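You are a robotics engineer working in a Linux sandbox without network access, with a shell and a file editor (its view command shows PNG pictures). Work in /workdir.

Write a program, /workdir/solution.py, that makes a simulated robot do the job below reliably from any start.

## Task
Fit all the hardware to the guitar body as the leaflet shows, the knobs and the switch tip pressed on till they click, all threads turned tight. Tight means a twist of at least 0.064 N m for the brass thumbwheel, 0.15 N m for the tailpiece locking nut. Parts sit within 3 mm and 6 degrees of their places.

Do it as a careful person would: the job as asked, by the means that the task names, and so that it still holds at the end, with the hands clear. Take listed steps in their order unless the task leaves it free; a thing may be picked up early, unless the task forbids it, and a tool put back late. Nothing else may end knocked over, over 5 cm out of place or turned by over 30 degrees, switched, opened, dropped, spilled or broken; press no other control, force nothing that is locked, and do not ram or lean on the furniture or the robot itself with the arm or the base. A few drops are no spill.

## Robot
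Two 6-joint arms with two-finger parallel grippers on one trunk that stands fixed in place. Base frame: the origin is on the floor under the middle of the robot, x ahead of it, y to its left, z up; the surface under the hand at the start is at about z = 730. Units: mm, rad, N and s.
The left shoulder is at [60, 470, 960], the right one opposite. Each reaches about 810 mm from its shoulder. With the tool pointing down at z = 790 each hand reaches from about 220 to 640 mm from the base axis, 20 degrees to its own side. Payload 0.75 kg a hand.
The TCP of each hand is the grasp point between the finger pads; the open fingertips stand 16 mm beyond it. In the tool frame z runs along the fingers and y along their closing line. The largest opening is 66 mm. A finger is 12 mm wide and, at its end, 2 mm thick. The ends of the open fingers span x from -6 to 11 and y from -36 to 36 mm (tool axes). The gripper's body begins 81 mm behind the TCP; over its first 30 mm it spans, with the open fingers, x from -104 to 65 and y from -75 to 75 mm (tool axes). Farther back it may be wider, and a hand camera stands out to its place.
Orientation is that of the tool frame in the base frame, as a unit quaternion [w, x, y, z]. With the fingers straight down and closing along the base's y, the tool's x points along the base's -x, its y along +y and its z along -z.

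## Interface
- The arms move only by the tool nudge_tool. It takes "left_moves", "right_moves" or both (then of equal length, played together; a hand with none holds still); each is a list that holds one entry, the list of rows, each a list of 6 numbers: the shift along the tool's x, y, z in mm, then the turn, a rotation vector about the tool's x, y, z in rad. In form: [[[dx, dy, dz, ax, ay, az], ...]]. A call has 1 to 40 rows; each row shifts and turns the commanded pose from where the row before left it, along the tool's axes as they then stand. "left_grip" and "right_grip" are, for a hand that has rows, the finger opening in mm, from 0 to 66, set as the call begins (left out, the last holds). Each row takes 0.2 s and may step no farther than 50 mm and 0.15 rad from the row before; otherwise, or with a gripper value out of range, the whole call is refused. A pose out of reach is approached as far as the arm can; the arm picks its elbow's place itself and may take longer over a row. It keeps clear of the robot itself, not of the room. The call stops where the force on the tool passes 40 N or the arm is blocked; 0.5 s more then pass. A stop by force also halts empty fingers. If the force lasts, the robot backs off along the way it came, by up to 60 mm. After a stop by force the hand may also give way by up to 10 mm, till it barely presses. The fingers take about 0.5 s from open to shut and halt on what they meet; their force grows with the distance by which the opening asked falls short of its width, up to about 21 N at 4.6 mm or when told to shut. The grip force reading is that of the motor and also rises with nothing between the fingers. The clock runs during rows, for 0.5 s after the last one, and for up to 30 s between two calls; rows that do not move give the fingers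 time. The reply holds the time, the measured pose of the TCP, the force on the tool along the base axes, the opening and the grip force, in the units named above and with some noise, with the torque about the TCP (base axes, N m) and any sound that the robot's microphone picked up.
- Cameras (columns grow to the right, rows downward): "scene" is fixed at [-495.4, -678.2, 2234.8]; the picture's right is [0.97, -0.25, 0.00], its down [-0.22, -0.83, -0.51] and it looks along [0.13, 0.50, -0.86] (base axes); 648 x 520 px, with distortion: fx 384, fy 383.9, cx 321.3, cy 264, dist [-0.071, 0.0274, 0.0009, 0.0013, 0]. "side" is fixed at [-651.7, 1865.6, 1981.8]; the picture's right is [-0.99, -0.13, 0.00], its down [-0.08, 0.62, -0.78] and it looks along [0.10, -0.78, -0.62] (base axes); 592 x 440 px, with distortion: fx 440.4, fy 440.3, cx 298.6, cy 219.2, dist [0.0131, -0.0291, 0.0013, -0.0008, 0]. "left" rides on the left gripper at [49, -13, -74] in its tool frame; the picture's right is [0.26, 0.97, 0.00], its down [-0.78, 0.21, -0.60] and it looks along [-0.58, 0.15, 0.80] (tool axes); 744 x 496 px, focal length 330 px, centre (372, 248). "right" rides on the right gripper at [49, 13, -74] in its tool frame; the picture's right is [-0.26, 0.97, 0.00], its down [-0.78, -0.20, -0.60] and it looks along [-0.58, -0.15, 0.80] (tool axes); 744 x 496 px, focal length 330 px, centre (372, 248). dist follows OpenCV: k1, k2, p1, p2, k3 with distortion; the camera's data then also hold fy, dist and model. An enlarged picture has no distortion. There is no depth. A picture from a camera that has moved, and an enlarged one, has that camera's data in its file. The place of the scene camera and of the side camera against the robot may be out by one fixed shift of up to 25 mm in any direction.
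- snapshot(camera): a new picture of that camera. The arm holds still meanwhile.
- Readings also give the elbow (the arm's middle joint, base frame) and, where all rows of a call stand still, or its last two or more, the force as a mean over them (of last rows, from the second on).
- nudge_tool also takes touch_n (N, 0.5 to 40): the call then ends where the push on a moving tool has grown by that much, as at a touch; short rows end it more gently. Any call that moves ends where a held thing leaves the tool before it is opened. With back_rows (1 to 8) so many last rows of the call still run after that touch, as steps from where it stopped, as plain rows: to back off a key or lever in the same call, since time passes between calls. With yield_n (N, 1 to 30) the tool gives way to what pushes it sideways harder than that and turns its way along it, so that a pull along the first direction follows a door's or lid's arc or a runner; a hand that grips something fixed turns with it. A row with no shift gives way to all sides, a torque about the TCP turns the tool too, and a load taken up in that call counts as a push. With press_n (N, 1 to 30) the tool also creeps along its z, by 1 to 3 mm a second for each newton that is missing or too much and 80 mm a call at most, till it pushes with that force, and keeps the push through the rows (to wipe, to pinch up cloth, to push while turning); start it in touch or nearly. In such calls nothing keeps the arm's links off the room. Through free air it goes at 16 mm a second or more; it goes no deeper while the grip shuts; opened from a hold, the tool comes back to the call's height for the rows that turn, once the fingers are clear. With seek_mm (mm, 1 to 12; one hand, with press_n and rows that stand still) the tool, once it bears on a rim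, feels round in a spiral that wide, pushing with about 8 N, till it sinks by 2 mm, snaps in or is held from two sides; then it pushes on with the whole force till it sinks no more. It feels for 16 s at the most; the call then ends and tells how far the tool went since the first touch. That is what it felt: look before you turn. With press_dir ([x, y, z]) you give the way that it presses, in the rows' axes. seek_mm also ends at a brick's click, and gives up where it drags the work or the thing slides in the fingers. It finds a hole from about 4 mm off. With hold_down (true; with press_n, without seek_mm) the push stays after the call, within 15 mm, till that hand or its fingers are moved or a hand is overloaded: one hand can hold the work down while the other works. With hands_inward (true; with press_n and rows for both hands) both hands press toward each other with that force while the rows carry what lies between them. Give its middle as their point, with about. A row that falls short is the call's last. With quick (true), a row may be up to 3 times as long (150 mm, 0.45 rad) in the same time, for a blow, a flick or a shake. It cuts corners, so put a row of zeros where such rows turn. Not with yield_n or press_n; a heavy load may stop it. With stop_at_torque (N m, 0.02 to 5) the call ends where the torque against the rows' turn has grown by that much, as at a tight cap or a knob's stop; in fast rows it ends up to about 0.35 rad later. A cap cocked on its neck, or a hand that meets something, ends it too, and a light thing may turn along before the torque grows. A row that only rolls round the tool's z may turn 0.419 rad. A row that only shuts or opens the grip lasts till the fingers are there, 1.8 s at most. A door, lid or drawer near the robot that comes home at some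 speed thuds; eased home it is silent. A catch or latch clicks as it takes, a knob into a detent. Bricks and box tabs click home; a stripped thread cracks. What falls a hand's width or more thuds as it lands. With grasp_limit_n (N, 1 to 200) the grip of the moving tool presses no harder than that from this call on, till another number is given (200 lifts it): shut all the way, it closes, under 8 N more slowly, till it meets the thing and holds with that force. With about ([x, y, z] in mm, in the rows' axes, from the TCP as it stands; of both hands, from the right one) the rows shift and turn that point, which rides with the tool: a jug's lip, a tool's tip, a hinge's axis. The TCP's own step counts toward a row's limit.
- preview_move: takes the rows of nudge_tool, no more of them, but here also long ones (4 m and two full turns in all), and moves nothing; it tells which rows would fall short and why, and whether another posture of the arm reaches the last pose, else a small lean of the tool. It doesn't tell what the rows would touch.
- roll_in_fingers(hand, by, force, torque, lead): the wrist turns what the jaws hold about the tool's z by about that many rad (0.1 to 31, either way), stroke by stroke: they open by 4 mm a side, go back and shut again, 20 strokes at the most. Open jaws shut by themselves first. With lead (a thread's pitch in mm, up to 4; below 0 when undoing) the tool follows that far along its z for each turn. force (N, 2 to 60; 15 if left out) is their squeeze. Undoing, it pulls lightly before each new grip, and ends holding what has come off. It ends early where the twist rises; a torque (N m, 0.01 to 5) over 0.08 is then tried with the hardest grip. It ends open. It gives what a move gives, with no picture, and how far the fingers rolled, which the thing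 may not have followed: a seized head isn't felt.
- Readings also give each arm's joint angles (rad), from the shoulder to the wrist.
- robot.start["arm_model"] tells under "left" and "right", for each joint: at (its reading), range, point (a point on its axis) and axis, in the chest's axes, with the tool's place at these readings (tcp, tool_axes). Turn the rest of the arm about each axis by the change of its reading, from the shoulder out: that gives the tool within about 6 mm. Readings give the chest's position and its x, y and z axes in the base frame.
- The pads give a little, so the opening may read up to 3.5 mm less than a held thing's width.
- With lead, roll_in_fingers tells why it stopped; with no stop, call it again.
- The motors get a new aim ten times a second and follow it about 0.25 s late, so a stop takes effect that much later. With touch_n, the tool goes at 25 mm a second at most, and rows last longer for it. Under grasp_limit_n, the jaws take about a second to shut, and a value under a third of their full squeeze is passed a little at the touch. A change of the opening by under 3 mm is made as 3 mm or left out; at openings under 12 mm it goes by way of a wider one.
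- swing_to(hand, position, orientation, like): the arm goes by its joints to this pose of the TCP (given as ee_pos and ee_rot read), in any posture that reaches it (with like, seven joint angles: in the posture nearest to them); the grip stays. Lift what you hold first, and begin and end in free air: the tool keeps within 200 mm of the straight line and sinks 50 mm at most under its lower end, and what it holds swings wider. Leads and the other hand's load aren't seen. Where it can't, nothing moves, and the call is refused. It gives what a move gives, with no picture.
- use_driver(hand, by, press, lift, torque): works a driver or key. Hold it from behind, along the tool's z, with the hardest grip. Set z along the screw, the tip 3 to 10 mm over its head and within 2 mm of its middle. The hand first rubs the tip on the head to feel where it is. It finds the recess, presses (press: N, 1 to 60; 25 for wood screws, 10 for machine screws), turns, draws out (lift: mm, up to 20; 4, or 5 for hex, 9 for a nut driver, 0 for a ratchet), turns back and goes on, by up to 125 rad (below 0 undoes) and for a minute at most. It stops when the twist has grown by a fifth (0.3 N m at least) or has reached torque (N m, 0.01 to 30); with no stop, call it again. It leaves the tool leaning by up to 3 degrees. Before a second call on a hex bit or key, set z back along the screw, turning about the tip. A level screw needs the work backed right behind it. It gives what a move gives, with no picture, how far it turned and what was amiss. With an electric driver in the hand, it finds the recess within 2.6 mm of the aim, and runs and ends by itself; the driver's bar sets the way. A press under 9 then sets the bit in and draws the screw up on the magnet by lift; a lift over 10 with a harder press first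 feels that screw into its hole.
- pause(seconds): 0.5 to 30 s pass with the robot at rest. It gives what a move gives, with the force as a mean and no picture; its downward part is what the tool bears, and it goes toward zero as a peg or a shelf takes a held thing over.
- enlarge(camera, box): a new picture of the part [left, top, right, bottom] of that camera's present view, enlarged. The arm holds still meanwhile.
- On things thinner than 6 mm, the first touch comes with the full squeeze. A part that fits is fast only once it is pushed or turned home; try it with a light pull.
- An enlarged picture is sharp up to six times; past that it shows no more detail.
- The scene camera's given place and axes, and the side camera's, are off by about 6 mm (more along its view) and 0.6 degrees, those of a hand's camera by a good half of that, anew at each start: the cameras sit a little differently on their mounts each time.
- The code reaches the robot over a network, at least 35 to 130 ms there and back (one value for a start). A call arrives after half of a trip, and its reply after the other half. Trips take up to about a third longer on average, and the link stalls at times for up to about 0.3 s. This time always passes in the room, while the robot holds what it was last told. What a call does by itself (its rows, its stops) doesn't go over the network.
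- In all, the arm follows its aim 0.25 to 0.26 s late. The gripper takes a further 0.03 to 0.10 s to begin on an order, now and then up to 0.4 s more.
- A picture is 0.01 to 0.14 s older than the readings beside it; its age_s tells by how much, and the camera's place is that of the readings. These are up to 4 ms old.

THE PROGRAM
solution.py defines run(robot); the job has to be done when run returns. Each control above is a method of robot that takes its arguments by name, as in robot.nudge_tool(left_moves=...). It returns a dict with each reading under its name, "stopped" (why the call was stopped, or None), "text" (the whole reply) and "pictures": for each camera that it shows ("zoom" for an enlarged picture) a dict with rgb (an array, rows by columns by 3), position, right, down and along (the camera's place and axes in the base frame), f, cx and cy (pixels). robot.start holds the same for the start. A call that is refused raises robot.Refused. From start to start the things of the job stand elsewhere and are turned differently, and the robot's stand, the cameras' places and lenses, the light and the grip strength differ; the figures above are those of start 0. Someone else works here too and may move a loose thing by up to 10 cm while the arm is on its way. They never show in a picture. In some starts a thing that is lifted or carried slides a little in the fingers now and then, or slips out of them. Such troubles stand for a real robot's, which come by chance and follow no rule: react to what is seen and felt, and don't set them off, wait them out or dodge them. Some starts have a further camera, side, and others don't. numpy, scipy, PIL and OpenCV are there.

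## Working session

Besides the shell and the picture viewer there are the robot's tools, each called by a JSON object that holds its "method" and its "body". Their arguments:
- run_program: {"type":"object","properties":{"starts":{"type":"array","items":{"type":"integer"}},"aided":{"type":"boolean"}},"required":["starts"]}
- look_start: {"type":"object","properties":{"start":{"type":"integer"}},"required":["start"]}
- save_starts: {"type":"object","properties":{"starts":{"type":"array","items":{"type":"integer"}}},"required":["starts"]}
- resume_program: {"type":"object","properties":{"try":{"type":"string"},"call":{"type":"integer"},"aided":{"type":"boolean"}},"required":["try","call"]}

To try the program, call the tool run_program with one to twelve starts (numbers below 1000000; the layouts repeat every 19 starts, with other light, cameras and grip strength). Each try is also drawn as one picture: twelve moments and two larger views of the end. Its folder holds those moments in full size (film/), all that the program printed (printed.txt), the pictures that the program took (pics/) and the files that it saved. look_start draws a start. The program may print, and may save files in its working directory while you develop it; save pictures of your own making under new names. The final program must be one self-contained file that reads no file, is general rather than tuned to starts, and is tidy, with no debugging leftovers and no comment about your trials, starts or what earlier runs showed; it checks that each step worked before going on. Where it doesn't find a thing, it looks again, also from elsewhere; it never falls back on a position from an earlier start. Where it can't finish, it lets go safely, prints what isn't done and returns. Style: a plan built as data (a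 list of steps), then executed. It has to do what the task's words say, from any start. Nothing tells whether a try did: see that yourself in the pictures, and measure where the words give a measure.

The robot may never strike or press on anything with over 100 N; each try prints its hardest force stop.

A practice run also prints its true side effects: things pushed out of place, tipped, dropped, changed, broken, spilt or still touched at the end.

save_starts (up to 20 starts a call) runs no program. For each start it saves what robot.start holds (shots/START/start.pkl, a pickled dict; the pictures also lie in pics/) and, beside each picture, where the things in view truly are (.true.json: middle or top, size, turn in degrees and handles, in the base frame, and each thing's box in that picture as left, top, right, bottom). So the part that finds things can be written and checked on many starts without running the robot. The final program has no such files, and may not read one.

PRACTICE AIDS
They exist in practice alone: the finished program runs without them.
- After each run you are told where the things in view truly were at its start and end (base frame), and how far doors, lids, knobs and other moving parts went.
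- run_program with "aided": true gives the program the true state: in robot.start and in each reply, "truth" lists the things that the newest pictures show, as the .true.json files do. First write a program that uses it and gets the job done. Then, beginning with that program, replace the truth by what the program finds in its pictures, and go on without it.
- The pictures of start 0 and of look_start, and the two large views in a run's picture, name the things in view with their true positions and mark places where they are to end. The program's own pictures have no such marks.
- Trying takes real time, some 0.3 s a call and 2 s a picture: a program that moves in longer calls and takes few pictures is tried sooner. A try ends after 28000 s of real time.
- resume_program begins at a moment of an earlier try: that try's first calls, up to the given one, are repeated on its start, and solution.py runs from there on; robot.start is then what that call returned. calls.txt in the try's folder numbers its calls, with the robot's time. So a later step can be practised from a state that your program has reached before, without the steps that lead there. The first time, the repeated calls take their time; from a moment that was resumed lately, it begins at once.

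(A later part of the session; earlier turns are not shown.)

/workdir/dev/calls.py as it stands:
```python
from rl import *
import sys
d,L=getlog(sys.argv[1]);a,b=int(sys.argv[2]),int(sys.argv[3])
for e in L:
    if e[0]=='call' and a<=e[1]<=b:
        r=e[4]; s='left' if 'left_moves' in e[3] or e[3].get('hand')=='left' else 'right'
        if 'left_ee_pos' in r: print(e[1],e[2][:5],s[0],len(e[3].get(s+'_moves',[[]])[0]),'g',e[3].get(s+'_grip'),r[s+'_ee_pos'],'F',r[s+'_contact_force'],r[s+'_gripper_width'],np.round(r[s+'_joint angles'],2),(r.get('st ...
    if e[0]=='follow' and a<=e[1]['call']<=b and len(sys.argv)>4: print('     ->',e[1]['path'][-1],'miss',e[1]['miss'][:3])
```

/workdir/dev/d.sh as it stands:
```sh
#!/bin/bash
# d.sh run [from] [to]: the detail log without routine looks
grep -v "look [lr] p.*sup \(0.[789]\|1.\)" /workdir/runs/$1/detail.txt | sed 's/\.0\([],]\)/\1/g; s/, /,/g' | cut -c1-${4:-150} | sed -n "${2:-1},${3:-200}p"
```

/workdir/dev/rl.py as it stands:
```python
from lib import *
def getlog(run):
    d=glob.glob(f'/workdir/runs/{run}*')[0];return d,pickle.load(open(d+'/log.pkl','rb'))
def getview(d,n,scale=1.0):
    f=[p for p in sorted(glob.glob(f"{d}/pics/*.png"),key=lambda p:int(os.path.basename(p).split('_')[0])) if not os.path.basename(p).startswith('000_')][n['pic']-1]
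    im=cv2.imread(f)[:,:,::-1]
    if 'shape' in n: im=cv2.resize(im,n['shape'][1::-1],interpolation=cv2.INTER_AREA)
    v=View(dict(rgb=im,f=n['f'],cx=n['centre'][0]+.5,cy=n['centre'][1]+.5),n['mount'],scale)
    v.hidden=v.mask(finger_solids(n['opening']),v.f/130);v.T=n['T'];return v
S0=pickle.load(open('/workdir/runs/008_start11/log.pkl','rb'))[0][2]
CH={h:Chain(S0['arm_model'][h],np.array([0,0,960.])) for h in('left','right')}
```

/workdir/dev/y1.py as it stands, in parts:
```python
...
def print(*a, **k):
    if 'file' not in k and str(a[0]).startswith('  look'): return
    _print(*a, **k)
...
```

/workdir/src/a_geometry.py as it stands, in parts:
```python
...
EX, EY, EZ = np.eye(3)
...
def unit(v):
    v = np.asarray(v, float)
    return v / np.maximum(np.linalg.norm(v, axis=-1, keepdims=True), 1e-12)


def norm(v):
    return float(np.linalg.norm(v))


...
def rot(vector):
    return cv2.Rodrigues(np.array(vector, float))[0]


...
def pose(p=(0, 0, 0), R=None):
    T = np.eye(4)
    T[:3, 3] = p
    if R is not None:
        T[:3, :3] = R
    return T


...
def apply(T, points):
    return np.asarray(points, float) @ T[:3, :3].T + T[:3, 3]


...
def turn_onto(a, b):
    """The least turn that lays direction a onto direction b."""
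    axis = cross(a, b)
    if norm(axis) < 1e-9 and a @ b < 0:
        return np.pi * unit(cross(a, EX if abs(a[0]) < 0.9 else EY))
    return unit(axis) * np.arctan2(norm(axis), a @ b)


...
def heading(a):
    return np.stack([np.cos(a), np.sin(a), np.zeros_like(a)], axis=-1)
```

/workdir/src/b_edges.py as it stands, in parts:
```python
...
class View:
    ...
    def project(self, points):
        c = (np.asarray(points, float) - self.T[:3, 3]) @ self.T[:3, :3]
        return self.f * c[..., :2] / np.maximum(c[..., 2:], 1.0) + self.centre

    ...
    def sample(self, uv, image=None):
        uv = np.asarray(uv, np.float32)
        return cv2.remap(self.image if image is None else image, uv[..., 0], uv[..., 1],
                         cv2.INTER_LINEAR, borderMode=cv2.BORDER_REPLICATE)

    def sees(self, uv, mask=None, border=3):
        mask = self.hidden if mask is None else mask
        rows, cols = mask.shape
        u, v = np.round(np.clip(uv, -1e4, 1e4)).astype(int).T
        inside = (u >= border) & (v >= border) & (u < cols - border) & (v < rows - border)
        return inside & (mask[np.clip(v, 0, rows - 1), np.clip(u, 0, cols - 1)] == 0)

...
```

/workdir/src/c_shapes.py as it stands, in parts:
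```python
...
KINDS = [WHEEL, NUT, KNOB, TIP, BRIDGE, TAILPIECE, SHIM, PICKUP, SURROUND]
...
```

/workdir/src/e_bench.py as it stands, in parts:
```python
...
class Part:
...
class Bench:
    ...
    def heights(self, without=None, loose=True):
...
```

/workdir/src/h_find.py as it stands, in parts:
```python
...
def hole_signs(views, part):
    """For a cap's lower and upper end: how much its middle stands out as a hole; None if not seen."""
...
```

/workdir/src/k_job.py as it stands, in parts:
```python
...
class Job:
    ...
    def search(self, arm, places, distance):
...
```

View /tmp/a.png

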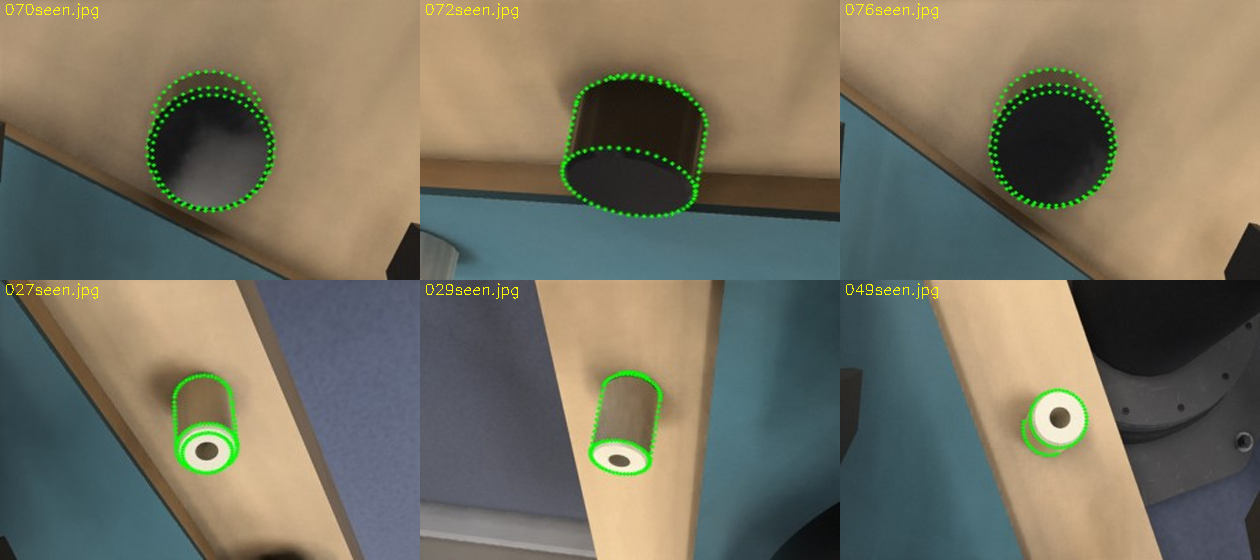

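```bash
cd /workdir/dev; export PYTHONPATH=$PYTHONPATH:.; cat > hs.py <<'E'
from rl import *
import re,collections
def signs2(views,part,pc):
    kind,signs=part.kind,[];out=heading(np.arange(24)*np.pi/12)
    for z,way in((0,-1),(kind.height,1)):
        found=[]
        for view in views:
            uv=np.array([view.project(apply(part.T,out*r+z*EZ)) for r in (0.6*kind.bore,kind.bore+1.3)])
            seen=view.sees(uv[0])&view.sees(uv[1])
            if way*unit(view.T[:3,3]-part.middle)@part.T[:3,2]>0.33 and seen.sum()>12:
                inner,outer=view.sample(uv)[:,seen];d=inner-outer
                found.append(np.percentile(d@unit(np.median(d,0)),pc)/(norm(np.median(outer,0))+40))
        signs.append(max(found,default=None))
    return signs
K={k.name:k for k in KINDS};g=Bench().heights();R=collections.defaultdict(list)
for run in sorted(glob.glob('/workdir/runs/02[568]*')):
    try:d,L=getlog(os.path.basename(run))
    except Exception:continue
    V={n[1]['pic']:n[1] for n in L if n[0]=='view'}
    for l in open(run+'/detail.txt'):
        m=re.search(r'seen (.*?) (\[.*?\]) (\[.*?\]) merit ([\d.]+) p (\d+)',l) or re.search(r'-> (?:white|black|) (.*?) (\[.*?\]) (\[.*?\]) ([\d.]+) ()',l)
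        if not m or not K[m[1]].round or float(m[4])<0.45:continue
        k=K[m[1]];mid=np.array(eval(m[2]));ax=unit(eval(m[3]));call=int(l[1:].split()[0])
        pics=[int(m[5])] if m[5] else [p for p,n in V.items() if n['call']<=call and n['f']>400][-2:]
        vs=[getview(d,V[p]) for p in pics];Rm=rot(turn_onto(EZ,ax));p=Part(k,pose(mid-Rm@k.middle,Rm))
        for a,b,c in zip(hole_signs(vs,p),signs2(vs,p,25),signs2(vs,p,40)):
            if a is not None:R[k.name].append((int(a*100),int(b*100),int(c*100)))
for k,v in R.items():print(k,sorted(v)[::-1][:26])
E
python3 hs.py
```

```text
thumbwheel [(63, 36, 48), (60, 56, 57), (59, 58, 58), (58, 43, 51), (51, 47, 49), (49, 43, 46), (43, 38, 39), (42, 32, 35), (40, 36, 37), (38, 29, 32), (20, 7, 14)]
switch tip [(69, 54, 57), (67, 59, 64), (67, 55, 60), (66, 58, 64), (61, 58, 58), (60, 58, 59), (60, 57, 58), (60, 56, 57), (60, 56, 57), (54, 26, 40), (53, 21, 40), (39, 22, 30), (38, 19, 24), (29, 18, 23), (29, 17, 24), (29, 16, 22), (27, 18, 24), (26, 15, 22), (25, 11, 17), (25, 9, 14), (14, 5, 8), (13, 3, 7), (2, 0, 0), (2, 0, 0), (1, 0, 0), (1, 0, 0)]
locking nut [(52, 44, 48), (51, 44, 47), (50, 46, 48), (49, 44, 46), (49, 41, 45), (49, 40, 46), (43, 36, 40), (39, 29, 34), (3, 0, 0), (2, 0, 0), (1, 0, 0), (1, 0, 0), (1, 0, 0), (1, 0, 0), (1, 0, 0), (1, 0, 0), (1, 0, 0), (1, 0, 0), (1, 0, 0), (1, -1, 0), (1, -2, 0), (0, 0, 0), (0, 0, 0), (0, 0, 0), (0, 0, 0), (0, 0, 0)]
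knob [(7, -8, -2), (5, 0, 1), (5, -4, 2), (2, 1, 2), (2, 0, 0), (2, -1, 0), (1, 0, 0), (1, 0, 0), (1, 0, 0), (1, -1, 0), (0, -1, 0), (0, -1, 0)]
```

```bash
cd /workdir/dev; export PYTHONPATH=$PYTHONPATH:.; python3 calls.py 028_start140 237 243 | cut -c1-150; python3 - <<'E'
from rl import *
d,L=getlog('028_start140')
for e in L:
    if e[0]=='call' and 236<=e[1]<=243: print(e[1],e[4]['t'],[(t['yaw']) for t in e[4]['truth'] if 'nut' in t['name']],[(t['yaw']) for t in e[4]['truth'] if 'guitar' in t['name']],end='; ')
E
cd ..; dev/d.sh 028_start117 1 900 125 | grep  "STROKE\|STOP\|probe\|measure" | sed 's/   */ /g; s/ w 1[0-9.]* \[\]//'
```

```text
237 nudge l 40 g None [409.4, 213.8, 815.5] F [2.0, -0.3, 1.4] 16.8 [0.58 0.5  0.   1.72 0.14 0.94 2.22] stopped in row 6 (left hand): the torque
238 swing l 0 g None [409.4, 213.8, 815.5] F [2.5, -0.9, 0.9] 16.8 [0.58 0.5  0.   1.72 0.14 0.93 2.22] 
239 nudge l 1 g 33.9 [402.6, 210.5, 814.8] F [-3.2, -1.1, 1.2] 33.1 [0.59 0.5  0.   1.73 0.15 0.94 2.22] 
240 nudge l 6 g None [405.0, 211.0, 817.6] F [7.1, -4.9, -3.4] 33.9 [0.62 0.47 0.   1.76 0.07 0.88 2.86] 
242 nudge l 2 g None [405.6, 212.5, 815.4] F [-1.4, 0.5, 6.0] 33.5 [0.61 0.47 0.   1.76 0.08 0.88 2.87] 
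243 nudge l 1 g 0.0 [405.3, 212.4, 815.5] F [-5.4, 1.8, 4.9] 17.2 [0.61 0.47 0.   1.76 0.08 0.88 2.87] 
236 550.2 [-96.0] [-90.0]; 237 552.5 [-96.0] [-90.0]; 238 553.3 [-96.0] [-90.0]; 239 554.6 [-96.0] [-90.0]; 240 556.4 [-84.0] [-89.0]; [78 184s] STROKE left tilt 20 deg 120.0
[208 465s] stroke STOP k 9 turns 7.14 z 43.8 pad [1.3,-1.8,44.1] M [-0.01,-0.2,0.06] F [-0,0,-0]
[222 486s] stroke STOP k 5 turns 7.42 z 43.6 pad [-0.5,0.6,44.5] M [-0.15,-0.06,-0.06] F [-4,5,-3]
[232 498s] stroke STOP k 1 turns 7.50 z 43.7 pad [1.1,0.3,44.9] M [0.04,-0.17,0.03] F [-5,7,-3]
[245 511s] probe [-0.17,-0.21,-0.19,-0.18,-0.25,-0.22,-0.27,-0.28] grip 21.9 []
[250 516s] measure [-0.1,-0,0.8] [0.1,-1.8,0.1] sup 0.66 True p 40 T[-37,49,44] t0
[279 566s] STROKE left tilt 35 deg 75.0
[499 934s] stroke STOP k 3 turns 7.86 z 43.4 pad [1.3,-0.6,46.1] M [-0.07,-0.1,-0.01] F [-8,8,0]
[523 970s] stroke STOP k 3 turns 8.37 z 43.5 pad [2.2,-1,45.8] M [-0.1,-0.1,-0.01] F [-8,9,0]
[551 1020s] stroke STOP k 3 turns 9.39 z 43.1 pad [2.1,-0.7,46] M [0.1,0.06,0.04] F [-3,4,-0]
[572 1052s] stroke STOP k 3 turns 9.89 z 43.5 pad [1.6,-0.8,45.8] M [0.1,-0.04,0.03] F [-3,3,-0]
[591 1081s] stroke STOP k 3 turns 10.40 z 43.4 pad [1.6,-0.5,45.6] M [0.12,0.08,0.05] F [4,-3,0]
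[606 1104s] stroke STOP k 3 turns 10.64 z 43.6 pad [1.3,-0.6,45.7] M [0.04,-0.03,-0.01] F [-0,2,0]
[620 1121s] stroke STOP k 3 turns 10.89 z 43.6 pad [1.1,-0.9,45.8] M [0.06,0.03,0] F [1,1,-0]
[628 1129s] stroke STOP k 0 turns 10.94 z 43.7 pad [2,0.1,45.5] M [0.2,-0.02,0.07] F [-1,1,0]
[640 1140s] probe [0.04,-0.26,-0.2,-0.23,-0.25,-0.18,-0.15,-0.19] grip 22.5 []
[645 1145s] measure [-0.1,0.1,0.3] [-0.2,-0.8,0] sup 0.65 True p 61 T[36,50,44] t0
[679 1196s] measure [0.2,-0.4,0.1] [-0.4,0.3,0] sup 0.85 True p 69 T[-1,50,49.5] t0Traceback (most recent call last):
  File "<stdin>", line 4, in <module>
KeyError: 't'
```

```bash
cd /workdir; wc -l src/*.py; cat dev/build.sh
```

```text
  117 src/a_geometry.py
  195 src/b_edges.py
  179 src/c_shapes.py
  307 src/d_arm.py
   81 src/e_bench.py
   76 src/f_sight.py
  123 src/g_travel.py
  240 src/h_find.py
  181 src/i_grasp.py
  163 src/j_handle.py
  317 src/k_job.py
 1979 total
#!/bin/bash
# build.sh [dev scripts]: concatenates src (+ dev logging + scripts) into solution.py
cd /workdir
if [ -n "$1" ]; then (cat src/*.py dev/devlog.py; cd dev; cat "$@") > solution.py; else cat src/*.py > solution.py; fi
python3 -m py_compile solution.py && wc -l solution.py
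```

```bash
cd /workdir; cat src/j_handle.py src/k_job.py
```

```text
# ----------------------------------------------------------------------------
# Taking parts up, and putting them down, on or in.
# ----------------------------------------------------------------------------
PAD = np.array([PAD_X, 0, FINGER_END])
PECKS = [np.zeros(3)] * 4 + [r * heading(np.array(a * np.pi / 3)) for r in (1.3, 2.4) for a in (0, 3, 1, 4, 2, 5)]


class Lost(Trouble):
    """A part isn't where it was thought to be."""


def reach(arm, T, about=PAD, within=(1.6, 0.8), grip=None):
    """Moves to pose T, and goes again while the readings show it off sideways or in height."""
    for _ in range(4):
        arm.move(T, 5, about, grip=grip)
        miss = apply(arm.tool, about) - apply(T, about)
        if norm(miss[:2]) < within[0] and abs(miss[2]) < within[1]:
            break
    return miss


def descend(arm, T, up=EZ):
    """Brings the open fingers down round a part to pose T, in steps, so as not to bear on anything."""
    height = (apply(arm.tool, PAD) - apply(T, PAD)) @ up
    for h in np.linspace(height, 3, int(max(height + 3, 0) / 9) + 1)[1:]:
        arm.move(shifted(T, h * up), 6, PAD, learn=0.1)
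        if (apply(arm.tool, PAD) - apply(T, PAD)) @ up > h + 5:
            raise Trouble("the fingers meet something on their way down")
    if reach(arm, T)[2] > 3.5:
        raise Trouble("the fingers don't get down")


def hover(arm, T, height, grip=None):
    T = shifted(T, height * EZ)
    travel(arm, T, grip)
    arm.move(T)


def zoom_on(arm, bench, part):
    look(arm, bench)
    return close_up(arm, apply(inverse(arm.tool) @ part.T, part.kind.corners))


def grips(arm, kind):
    return -3.6 < arm.opening - kind.width < 3


def pick(route, bench, part):
    """Takes a part up as planned. Tells False if it lies so differently that a new plan is needed."""
    arm, kind = route.arm, part.kind
    hover(arm, backed_off(route.tool), 0, grip=66)
    zoom = zoom_on(arm, bench, part)
    seen = fit_part([zoom], kind, slid([zoom], kind, part.T, 6)[0], bench.heights(part, loose=False), (10, 6, 4, 3, 2))
    if seen.merit < 0.3 or is_false([zoom], seen):
        raise Lost(f"the {kind.name} isn't at {part.middle.round()}")
    shift = seen.middle - part.middle
    turn = turn_onto(part.T[:3, 2], seen.T[:3, 2]) if kind.round else gap(part.T, seen.T)[3:]
    T = shifted(turned(route.tool, turn, part.middle), shift)
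    part.T = seen.T
    if kind in CAPS and not part.oriented and orient([zoom], part) and part.T is not seen.T:
        return False
    if norm(shift) > 6 or norm(turn) > 0.2 or np.isinf(route.space.costs(arm, T)):
        return False
    up = unit(EZ - T[2, 1] * T[:3, 1])
    reach(arm, shifted(T, (kind.height + 6) * up), within=(2.5, 4), grip=route.space.opening(T))
    descend(arm, T, up)
    arm.grip(0)
    if not grips(arm, kind):
        raise Lost(f"the fingers shut on {arm.opening} mm, not on the {kind.name}")
    bench.parts.remove(part)
    part.T = squared(kind, inverse(arm.tool) @ part.T, EY)
    part.T[1, 3] -= part.middle[1]
    arm.held = part
    arm.move(shifted(arm.tool, 22 * up), 5)
    check_hold(arm)
    return True


def check_hold(arm):
    """Sees how the held part lies between the fingers."""
    part, kind = arm.held, arm.held.kind
    if not grips(arm, kind):
        raise Trouble(f"the {kind.name} has left the fingers")
    zoom = close_up(arm, apply(part.T, kind.corners))
    zoom.T = arm.mount
    askew = 0.015 + norm(part.T[1, [0, 2]])
    fits = []
    for slide, pitch in [(0 * EZ, 0)] + list(product((0 * EZ, 4 * EZ, 4 * EX, -4 * EX), (-0.2, 0, 0.2))):
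        T = shifted(turned(part.T, pitch * EY, PAD - 3 * EZ), slide)
        fits.append(fit_edges([zoom], kind.edges, T, [2, 0.7, 2, askew, 0.08, askew], (16, 10, 6, 4, 3, 2),
                              about=apply(T, kind.middle)))
        if fits[0].support > 0.7:
            break
    fit = max(fits, key=lambda f: f.support + 0.05 * (f is fits[0]))
    if fit.support > 0.35:
        part.T = squared(kind, fit.T, EY)
    return zoom, fit


def held_at(arm):
    return arm.tool @ arm.held.T


def bring(arm, T, step, learn=0.2):
    """Moves the held part to pose T."""
    arm.move(T @ inverse(arm.held.T), step, arm.held.T[:3, 3], learn=learn)


def at_height(T, z):
    return shifted(T, (z - T[2, 3]) * EZ)


def lower(arm, T, beyond):
    """Lowers the held part toward pose T and a little beyond, till it bears on something."""
    goal = held_at(arm)[2, 3]
    while goal > T[2, 3] - beyond and held_at(arm)[2, 3] - goal < 3:
        goal = max(goal - 4, T[2, 3] - beyond)
        bring(arm, at_height(T, goal), 2, learn=0)


def let_go(arm, bench):
    part, arm.held = arm.held, None
    part.T = arm.tool @ part.T
    bench.parts.append(part)
    arm.ease()
    arm.grip(Space(bench, part).opening(arm.tool))
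    arm.move(shifted(arm.tool, HOVER * EZ), 6)


def set_down(arm, bench, T):
    part = arm.held
    hover(arm, T @ inverse(part.T), 14)
    look(arm, bench)
    check_hold(arm)
    bring(arm, shifted(T, 4 * EZ), 4)
    lower(arm, T, 2)
    let_go(arm, bench)
    part.T = shifted(T, (part.middle - apply(T, part.kind.middle)) * (1, 1, 0))


def insert(arm, bench, T, entry, push):
    """Pecks with the held part at the height where it meets its place, till it slips on or in.

    A part that fits tightly gets a push with each peck."""
    part, mouth = arm.held, at_height(T, entry)
    hover(arm, mouth @ inverse(part.T), 10)
    for k, aside in enumerate(PECKS):
        if k % 2 == 0:
            look(arm, bench)
            check_hold(arm)
        bring(arm, shifted(mouth, aside + 3 * EZ), 4)
        bring(arm, shifted(mouth, aside - 3.2 * EZ), 2, learn=0)
        if push:
            arm.press(push, part.T[:3, 3])
        if held_at(arm)[2, 3] < entry - 1.2:
            bring(arm, shifted(mouth, -(4 + push / 3) * EZ), 2, learn=0)
            check_hold(arm)
            if apply(held_at(arm), part.kind.points)[:, 2].max() < entry - 1.0 - push / 8:
                return
        bring(arm, shifted(mouth, 8 * EZ), 6, learn=0.1)
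    raise Trouble(f"the {part.kind.name} doesn't go into its place")


# ----------------------------------------------------------------------------
# The job.
# ----------------------------------------------------------------------------
@dataclass
class Step:
    kind: Kind
    place: tuple
    entry: float        # heights of the part's underside: where it meets its place,
    loose: float        # where it is let go,
    seat: float         # and where it ends
    fasten: str
    colour: str = ""
    twist: float = 0.0  # N m
    pitch: float = 0.0
    push: float = 0.0   # N, to start it onto its place

    def __str__(self):
        return f"{self.colour} {self.kind.name} at {self.place}".strip()


PLAN = [
    *[Step(WHEEL, xy, 62.5, 48.7, 43.5, "screw", twist=0.064, pitch=0.78) for xy in POSTS],
    Step(BRIDGE, (0, 48), 62.5, 49.5, 49.5, "lay"),
    *[Step(SHIM, xy, TOP, 38.5, FLOOR, "sink") for xy in CAVITIES],
    *[Step(PICKUP, xy, TOP, 33.5, 33.5, "lay") for xy in CAVITIES],
    *[Step(SURROUND, xy, 53.0, TOP, TOP, "lay") for xy in CAVITIES],
    Step(TAILPIECE, (0, 102), 64.0, 45.0, 45.0, "lay"),
    *[Step(NUT, xy, 64.0, 62.0, 57.0, "screw", twist=0.15, pitch=0.75) for xy in STUDS],
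    *[Step(KNOB, xy, 54.0, 45.9, 44.5, "click", "white") for xy in VOLUME_POTS],
    *[Step(KNOB, xy, 54.0, 45.9, 44.5, "click", "black") for xy in TONE_POTS],
    Step(TIP, SWITCH, 59.0, 52.5, 48.5, "click", push=9),
]

EVERYWHERE = grid(-195, 195, -480, 480, 30)
ENDS = np.array([xy for xy in grid(-195, 165, -450, 450, 30)
                 if height_at(BARE, xy) < FLOOR and not -200 < xy[1] < 0])


class Job:
    def __init__(self, robot, plan):
        self.robot, self.left_to_do, self.bench = robot, list(plan), Bench()
        self.arms = [Arm(robot, side) for side in ("left", "right")]
        self.arm = None             # the one at work; the other is parked
        self.last_seen = None       # where a part went missing

    def use(self, arm):
        if self.arm not in (arm, None):
            park(self.arm)
        self.arm = arm
        if not arm.awake:
            wake(arm, self.bench)
        return arm

    def begin(self):
        for arm in self.arms:
            arm.calibrate_mount(self.robot.start["pictures"][arm.side])
            arm.swing(parked(arm))

    # -- Finding the parts

    def missing(self):
        needed = Counter((step.kind, step.colour) for step in self.left_to_do)
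        return needed - Counter((p.kind, p.colour) for p in self.bench.parts if not p.fitted)

    def take_stock(self):
        """Looks, ever farther, till every part that is still needed is known."""
        rounds = [(ENDS, 230), (EVERYWHERE, 230), (EVERYWHERE, 170)]
        if self.last_seen is not None:
            rounds.insert(0, (EVERYWHERE[np.linalg.norm(EVERYWHERE - self.last_seen[:2], axis=1) < 125], 210))
        for places, distance in rounds:
            for arm in sorted(self.arms, key=lambda a: a is not self.arm):
                mine = places[(places[:, 1] > -60) == (arm.side == "left")]
                if len(mine) and self.missing():
                    self.search(self.use(arm), mine, distance)
        self.last_seen = None

    def search(self, arm, places, distance):
        levels = (8, 50) if height_at(BARE, places).max() > FLOOR else (8,)
        found = recognise(tour(arm, self.bench, places, distance), self.bench, self.bench.parts, levels)
        doubtful = []
        for part in sorted(found, key=lambda p: -p.merit):
            if part.merit > 0.58 and (part.kind, part.colour) in self.missing():
                self.bench.parts.append(part)
            elif part.kind.round and not any(overlap(part, p, 8) for p in self.bench.parts if not p.kind.round):
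                doubtful.append(part)
        for part in doubtful[:6]:
            if arm.side == "left" and any(kind.round for kind, _ in self.missing()) or part.merit > 0.45:
                with suppress(Lost):
                    part = self.inspect(part)
                    if (part.kind, part.colour) in self.missing():
                        self.bench.parts.append(part)

    def inspect(self, part):
        """Looks at a small part closely from two sides: what it is, how it lies, and where its hole is."""
        arm = self.use(self.arms[int(part.middle[1] < -60)])
        for attempt in range(2):
            axis = unit(part.T[:3, 2] * (1, 1, 0))
            ways = (axis, -axis) if abs(part.T[2, 2]) < 0.6 else heading(np.array([0.6, 2.6]) + attempt)
            views = [peer(arm, self.bench, part.middle, 25, 0.85 * way - EZ) for way in ways]
            part = identify(views, part.middle, self.bench.heights(loose=False))
            if part.merit > 0.3 and not is_false(views, part) and orient(views, part):
                return part
        raise Lost(f"no part is to be seen at {part.middle.round()}")

    def part_for(self, step):
        self.take_stock()
        parts = [p for p in self.bench.parts if (p.kind, p.colour) == (step.kind, step.colour) and not p.fitted]
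        if not parts:
            raise Trouble(f"no {step.kind.name} is to be found")
        return min(parts, key=lambda p: norm(p.middle[:2] - step.place))

    # -- Fitting one part

    def seat_of(self, step):
        """A surround goes where its pickup is; all else where the leaflet says."""
        for part in self.bench.parts:
            if step.kind is SURROUND and part.kind is PICKUP and part.fitted and norm(part.T[:2, 3] - step.place) < 3:
                return pose((*part.T[:2, 3], step.seat), about_axis(2, np.arctan2(part.T[1, 0], part.T[0, 0])))
        return pose((*step.place, step.seat))

    def carry(self, step, part):
        """Brings a part onto its place, by way of other places where one hold won't do."""
        for _ in range(7):
            if part.kind in CAPS and not part.oriented and abs(part.T[2, 2]) < 0.6:
                seen = self.inspect(part)
                part.kind, part.T, part.colour, part.oriented = seen.kind, seen.T, seen.colour, True
                if (part.kind, part.colour) != (step.kind, step.colour):
                    raise Trouble(f"that is a {part.kind.name}")
            route = Route(self.arms, self.bench, part, at_height(self.seat_of(step), step.loose))
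            arm = self.use(route.arm)
            if pick(route, self.bench, part):
                T, home = route.next_stop()
                if home:
                    insert(arm, self.bench, T, step.entry, step.push)
                    lower(arm, T, 2.5)
                    return
                set_down(arm, self.bench, T)
        raise Trouble(f"the {part.kind.name} doesn't get to its place")

    def fit(self, step):
        part = self.part_for(step)
        try:
            if norm(part.T[:2, 3] - step.place) > 2.5 or part.T[2, 3] > step.entry - 1:
                self.carry(step, part)
            getattr(self, step.fasten)(step, part)
        except Lost:
            self.last_seen = part.middle
            self.bench.parts.remove(part)
            raise
        part.fitted = True

    def measure(self, step, part):
        """Sees how a part sits on its place. Tells whether it is home."""
        arm, seat = self.arm, self.seat_of(step)
        arm.grip(66)
        zoom = zoom_on(arm, self.bench, part)
        part.T = seat @ min(spins(part.kind), key=lambda S: norm(gap(seat @ S, part.T)[3:])) if not part.kind.round else seat
        fits = [fit_edges([zoom], part.kind.edges, at_height(part.T, z), [0.7, 0.7, 2, 0.04, 0.04, 0.03], (16, 10, 6, 4, 3, 2))
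                for z in (step.seat, step.loose + 2)]
        fit = max(fits, key=lambda f: f.support)
        if fit.support < 0.35:
            raise Lost(f"the {step} isn't to be seen there")
        off, part.T = gap(part.T, fit.T), fit.T
        self.dev = zoom, fit, off
        return norm(off[:2]) < 2.2 and (abs(off[2]) < 1.5 or part.kind is TIP) and norm(off[3:5]) < 4 * DEG

    def tamp(self, part, point, force):
        """Presses on a point with the tips of the shut fingers. Gives the height at which they rest."""
        space = Space(self.bench, part, width=0)
        poses = pose(point) @ spins(KNOB) @ np.array([poke(a * DEG) for a in range(-42, 49, 6) if a])[:, None]
        costs = np.array([space.costs(arm, poses) + 0.3 * (arm is not self.arm) for arm in self.arms])
        best = np.unravel_index(costs.argmin(), costs.shape)
        if np.isinf(costs[best]):
            raise Trouble(f"no hand can press on the {part.kind.name}")
        arm, T = self.use(self.arms[best[0]]), poses[best[1:]]
        tip = apply(inverse(T), point)
        hover(arm, T, 20, grip=0)
        look(arm, self.bench)
        reach(arm, shifted(T, 4 * EZ), tip, (1.0, 2))
        for depth in (-1, -3):
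            arm.move(shifted(T, depth * EZ), 2, tip, learn=0)
        arm.press(force, tip)
        height = apply(arm.tool, tip)[2]
        arm.ease()
        arm.move(shifted(T, HOVER * EZ), 8)
        return height

    def lay(self, step, part):
        if self.arm.held:
            self.arm.press(3, part.T[:3, 3])
            let_go(self.arm, self.bench)
        for _ in range(3):
            if self.measure(step, part):
                return
            kind = part.kind
            top = apply(part.T, kind.points * (0.9 if kind is SURROUND else 0.6) + (kind.height + kind.crown) * EZ)
            self.tamp(part, top[top[:, 2].argmax()], 8)
        raise Trouble(f"the {step} doesn't lie flat")

    def sink(self, step, part):
        """The fingers don't fit in the cavity: the part is let down into it and then pressed flat."""
        if self.arm.held:
            let_go(self.arm, self.bench)
        part.T, top = self.seat_of(step), step.seat + part.kind.height
        for x in (0, 20, -20, 0):
            height = self.tamp(part, np.r_[step.place, top] + x * EX, 6) - top
            if height < -2:
                raise Lost(f"the {step} isn't there")
            if height < 1.3 and x == 0:
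                return
        raise Trouble(f"the {step} doesn't lie flat")

    def click(self, step, part):
        arm = self.arm
        for force in ((step.push,) if step.push else (10, 15, 20)) * bool(arm.held):
            arm.press(force, part.T[:3, 3])
            if arm.clicks:
                break
        if arm.held:
            let_go(arm, self.bench)
        for force in (16, 24, 32):
            if not any(arm.clicks for arm in self.arms):
                self.tamp(part, np.r_[step.place, step.loose + part.kind.height], force)
        if not self.measure(step, part) or not any(arm.clicks for arm in self.arms):
            raise Trouble(f"the {step} doesn't click home")

    def gauge(self, step, z):
        """Looks how high a part stands on its thread, where it is thought to be at height z."""
        view = look(self.arm, self.bench)
        fits = [fit_edges([view], step.kind.edges, pose((*step.place, h)), [0.3, 0.3, 3, 0.01, 0.01, 0.01], (6, 4, 3, 2))
                for h in (z, z + 3, z - 3)]
        fit = max(fits, key=lambda f: f.support + 0.05 * (f is fits[0]))
        self.dev = view, fit
        return max(fit.T[2, 3], step.seat) if fit.support > 0.45 else z

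    def screw(self, step, part):
        """Turns a part down stroke by stroke, till it is on its seat and resists the twist asked for."""
        if self.arm.held:
            self.arm.press(3, part.T[:3, 3])
            let_go(self.arm, self.bench)
        part.T = self.seat_of(step)
        space = Space(self.bench, part)
        arm, poses = stroke(self.arms, space, part, (0,) if part.kind is WHEEL else (2, 4.8))
        wide, z = min(space.opening(T) for T in poses), step.loose

        def at(T, height):
            return shifted(T, (max(height, step.seat) - step.seat) * EZ)

        hover(self.use(arm), at(poses[0], z), 14, grip=wide)
        z, turns, unseen, stops = self.gauge(step, z), 0, 0, 0
        while stops < 2:
            if turns > 12 or (stops and z > step.seat + 1.5):
                raise Trouble(f"the {step} doesn't screw down")
            descend(arm, at(poses[0], z - 0.5))
            arm.grip(0)
            if not grips(arm, part.kind):
                raise Trouble(f"the fingers shut on {arm.opening} mm, not on the {step}")
            if stops:
                sweep = [blend(poses[0], poses[4], k / 12) for k in range(1, 13)]
                twist = step.twist + 0.05
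            else:
                sweep, twist = poses[1:], 0.08
            path = [at(T, z - 0.5 - step.pitch * (k + 1) * NOTCH / (2 * np.pi)) for k, T in enumerate(sweep)]
            stopped = bool(arm.follow(arm.joints_for(path), learn=0, stop_at_torque=twist))
            k = int(np.argmin([norm(gap(arm.tool, T)[3:]) for T in poses]))
            turn = k * NOTCH / (2 * np.pi)
            z, turns, unseen = z - step.pitch * turn, turns + turn + 0.05, unseen + turn
            stops = (stops + 1) * stopped
            self.devstroke(arm, stopped, k, turns, z, step)
            arm.ease(grip=wide)
            arm.follow(arm.joints_for([at(T, z + 1.5) for T in poses[k::-1]]), learn=0)
            if stopped or unseen > 1.3:
                z, unseen = self.gauge(step, z), 0
        self.devprobe(arm, poses, at, z, wide)
        arm.move(shifted(arm.tool, HOVER * EZ), 6)
        if not self.measure(step, part):
            raise Trouble(f"the {step} doesn't screw down")

    # -- The whole

    def recover(self):
        """Puts down what the hand still holds, and brings the hand clear."""
        arm = self.arm
        if arm.held and grips(arm, arm.held.kind):
            space = Space(self.bench, arm.held)
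            stops, costs = map(np.array, zip(*space.stages(arm.held.kind)))
            set_down(arm, self.bench, best_stop(arm, space, stops, costs)[0])
        elif arm.held:
            arm.held, self.last_seen = None, arm.tool[:3, 3]
        arm.grip(min(arm.opening + 10, 66))
        rise(arm)

    def work(self):
        self.begin()
        while self.left_to_do:
            step = self.left_to_do[0]
            for arm in self.arms:
                arm.clicks = 0
            for _ in range(6):
                try:
                    self.fit(step)
                    break
                except Trouble as trouble:
                    print(f"{step}: {trouble}")
                    with suppress(Trouble):
                        self.recover()
            else:
                break
            self.left_to_do.pop(0)
        park(self.arm)


def run(robot):
    job = Job(robot, PLAN)
    job.work()
    for step in job.left_to_do:
        print("not done:", step)
```

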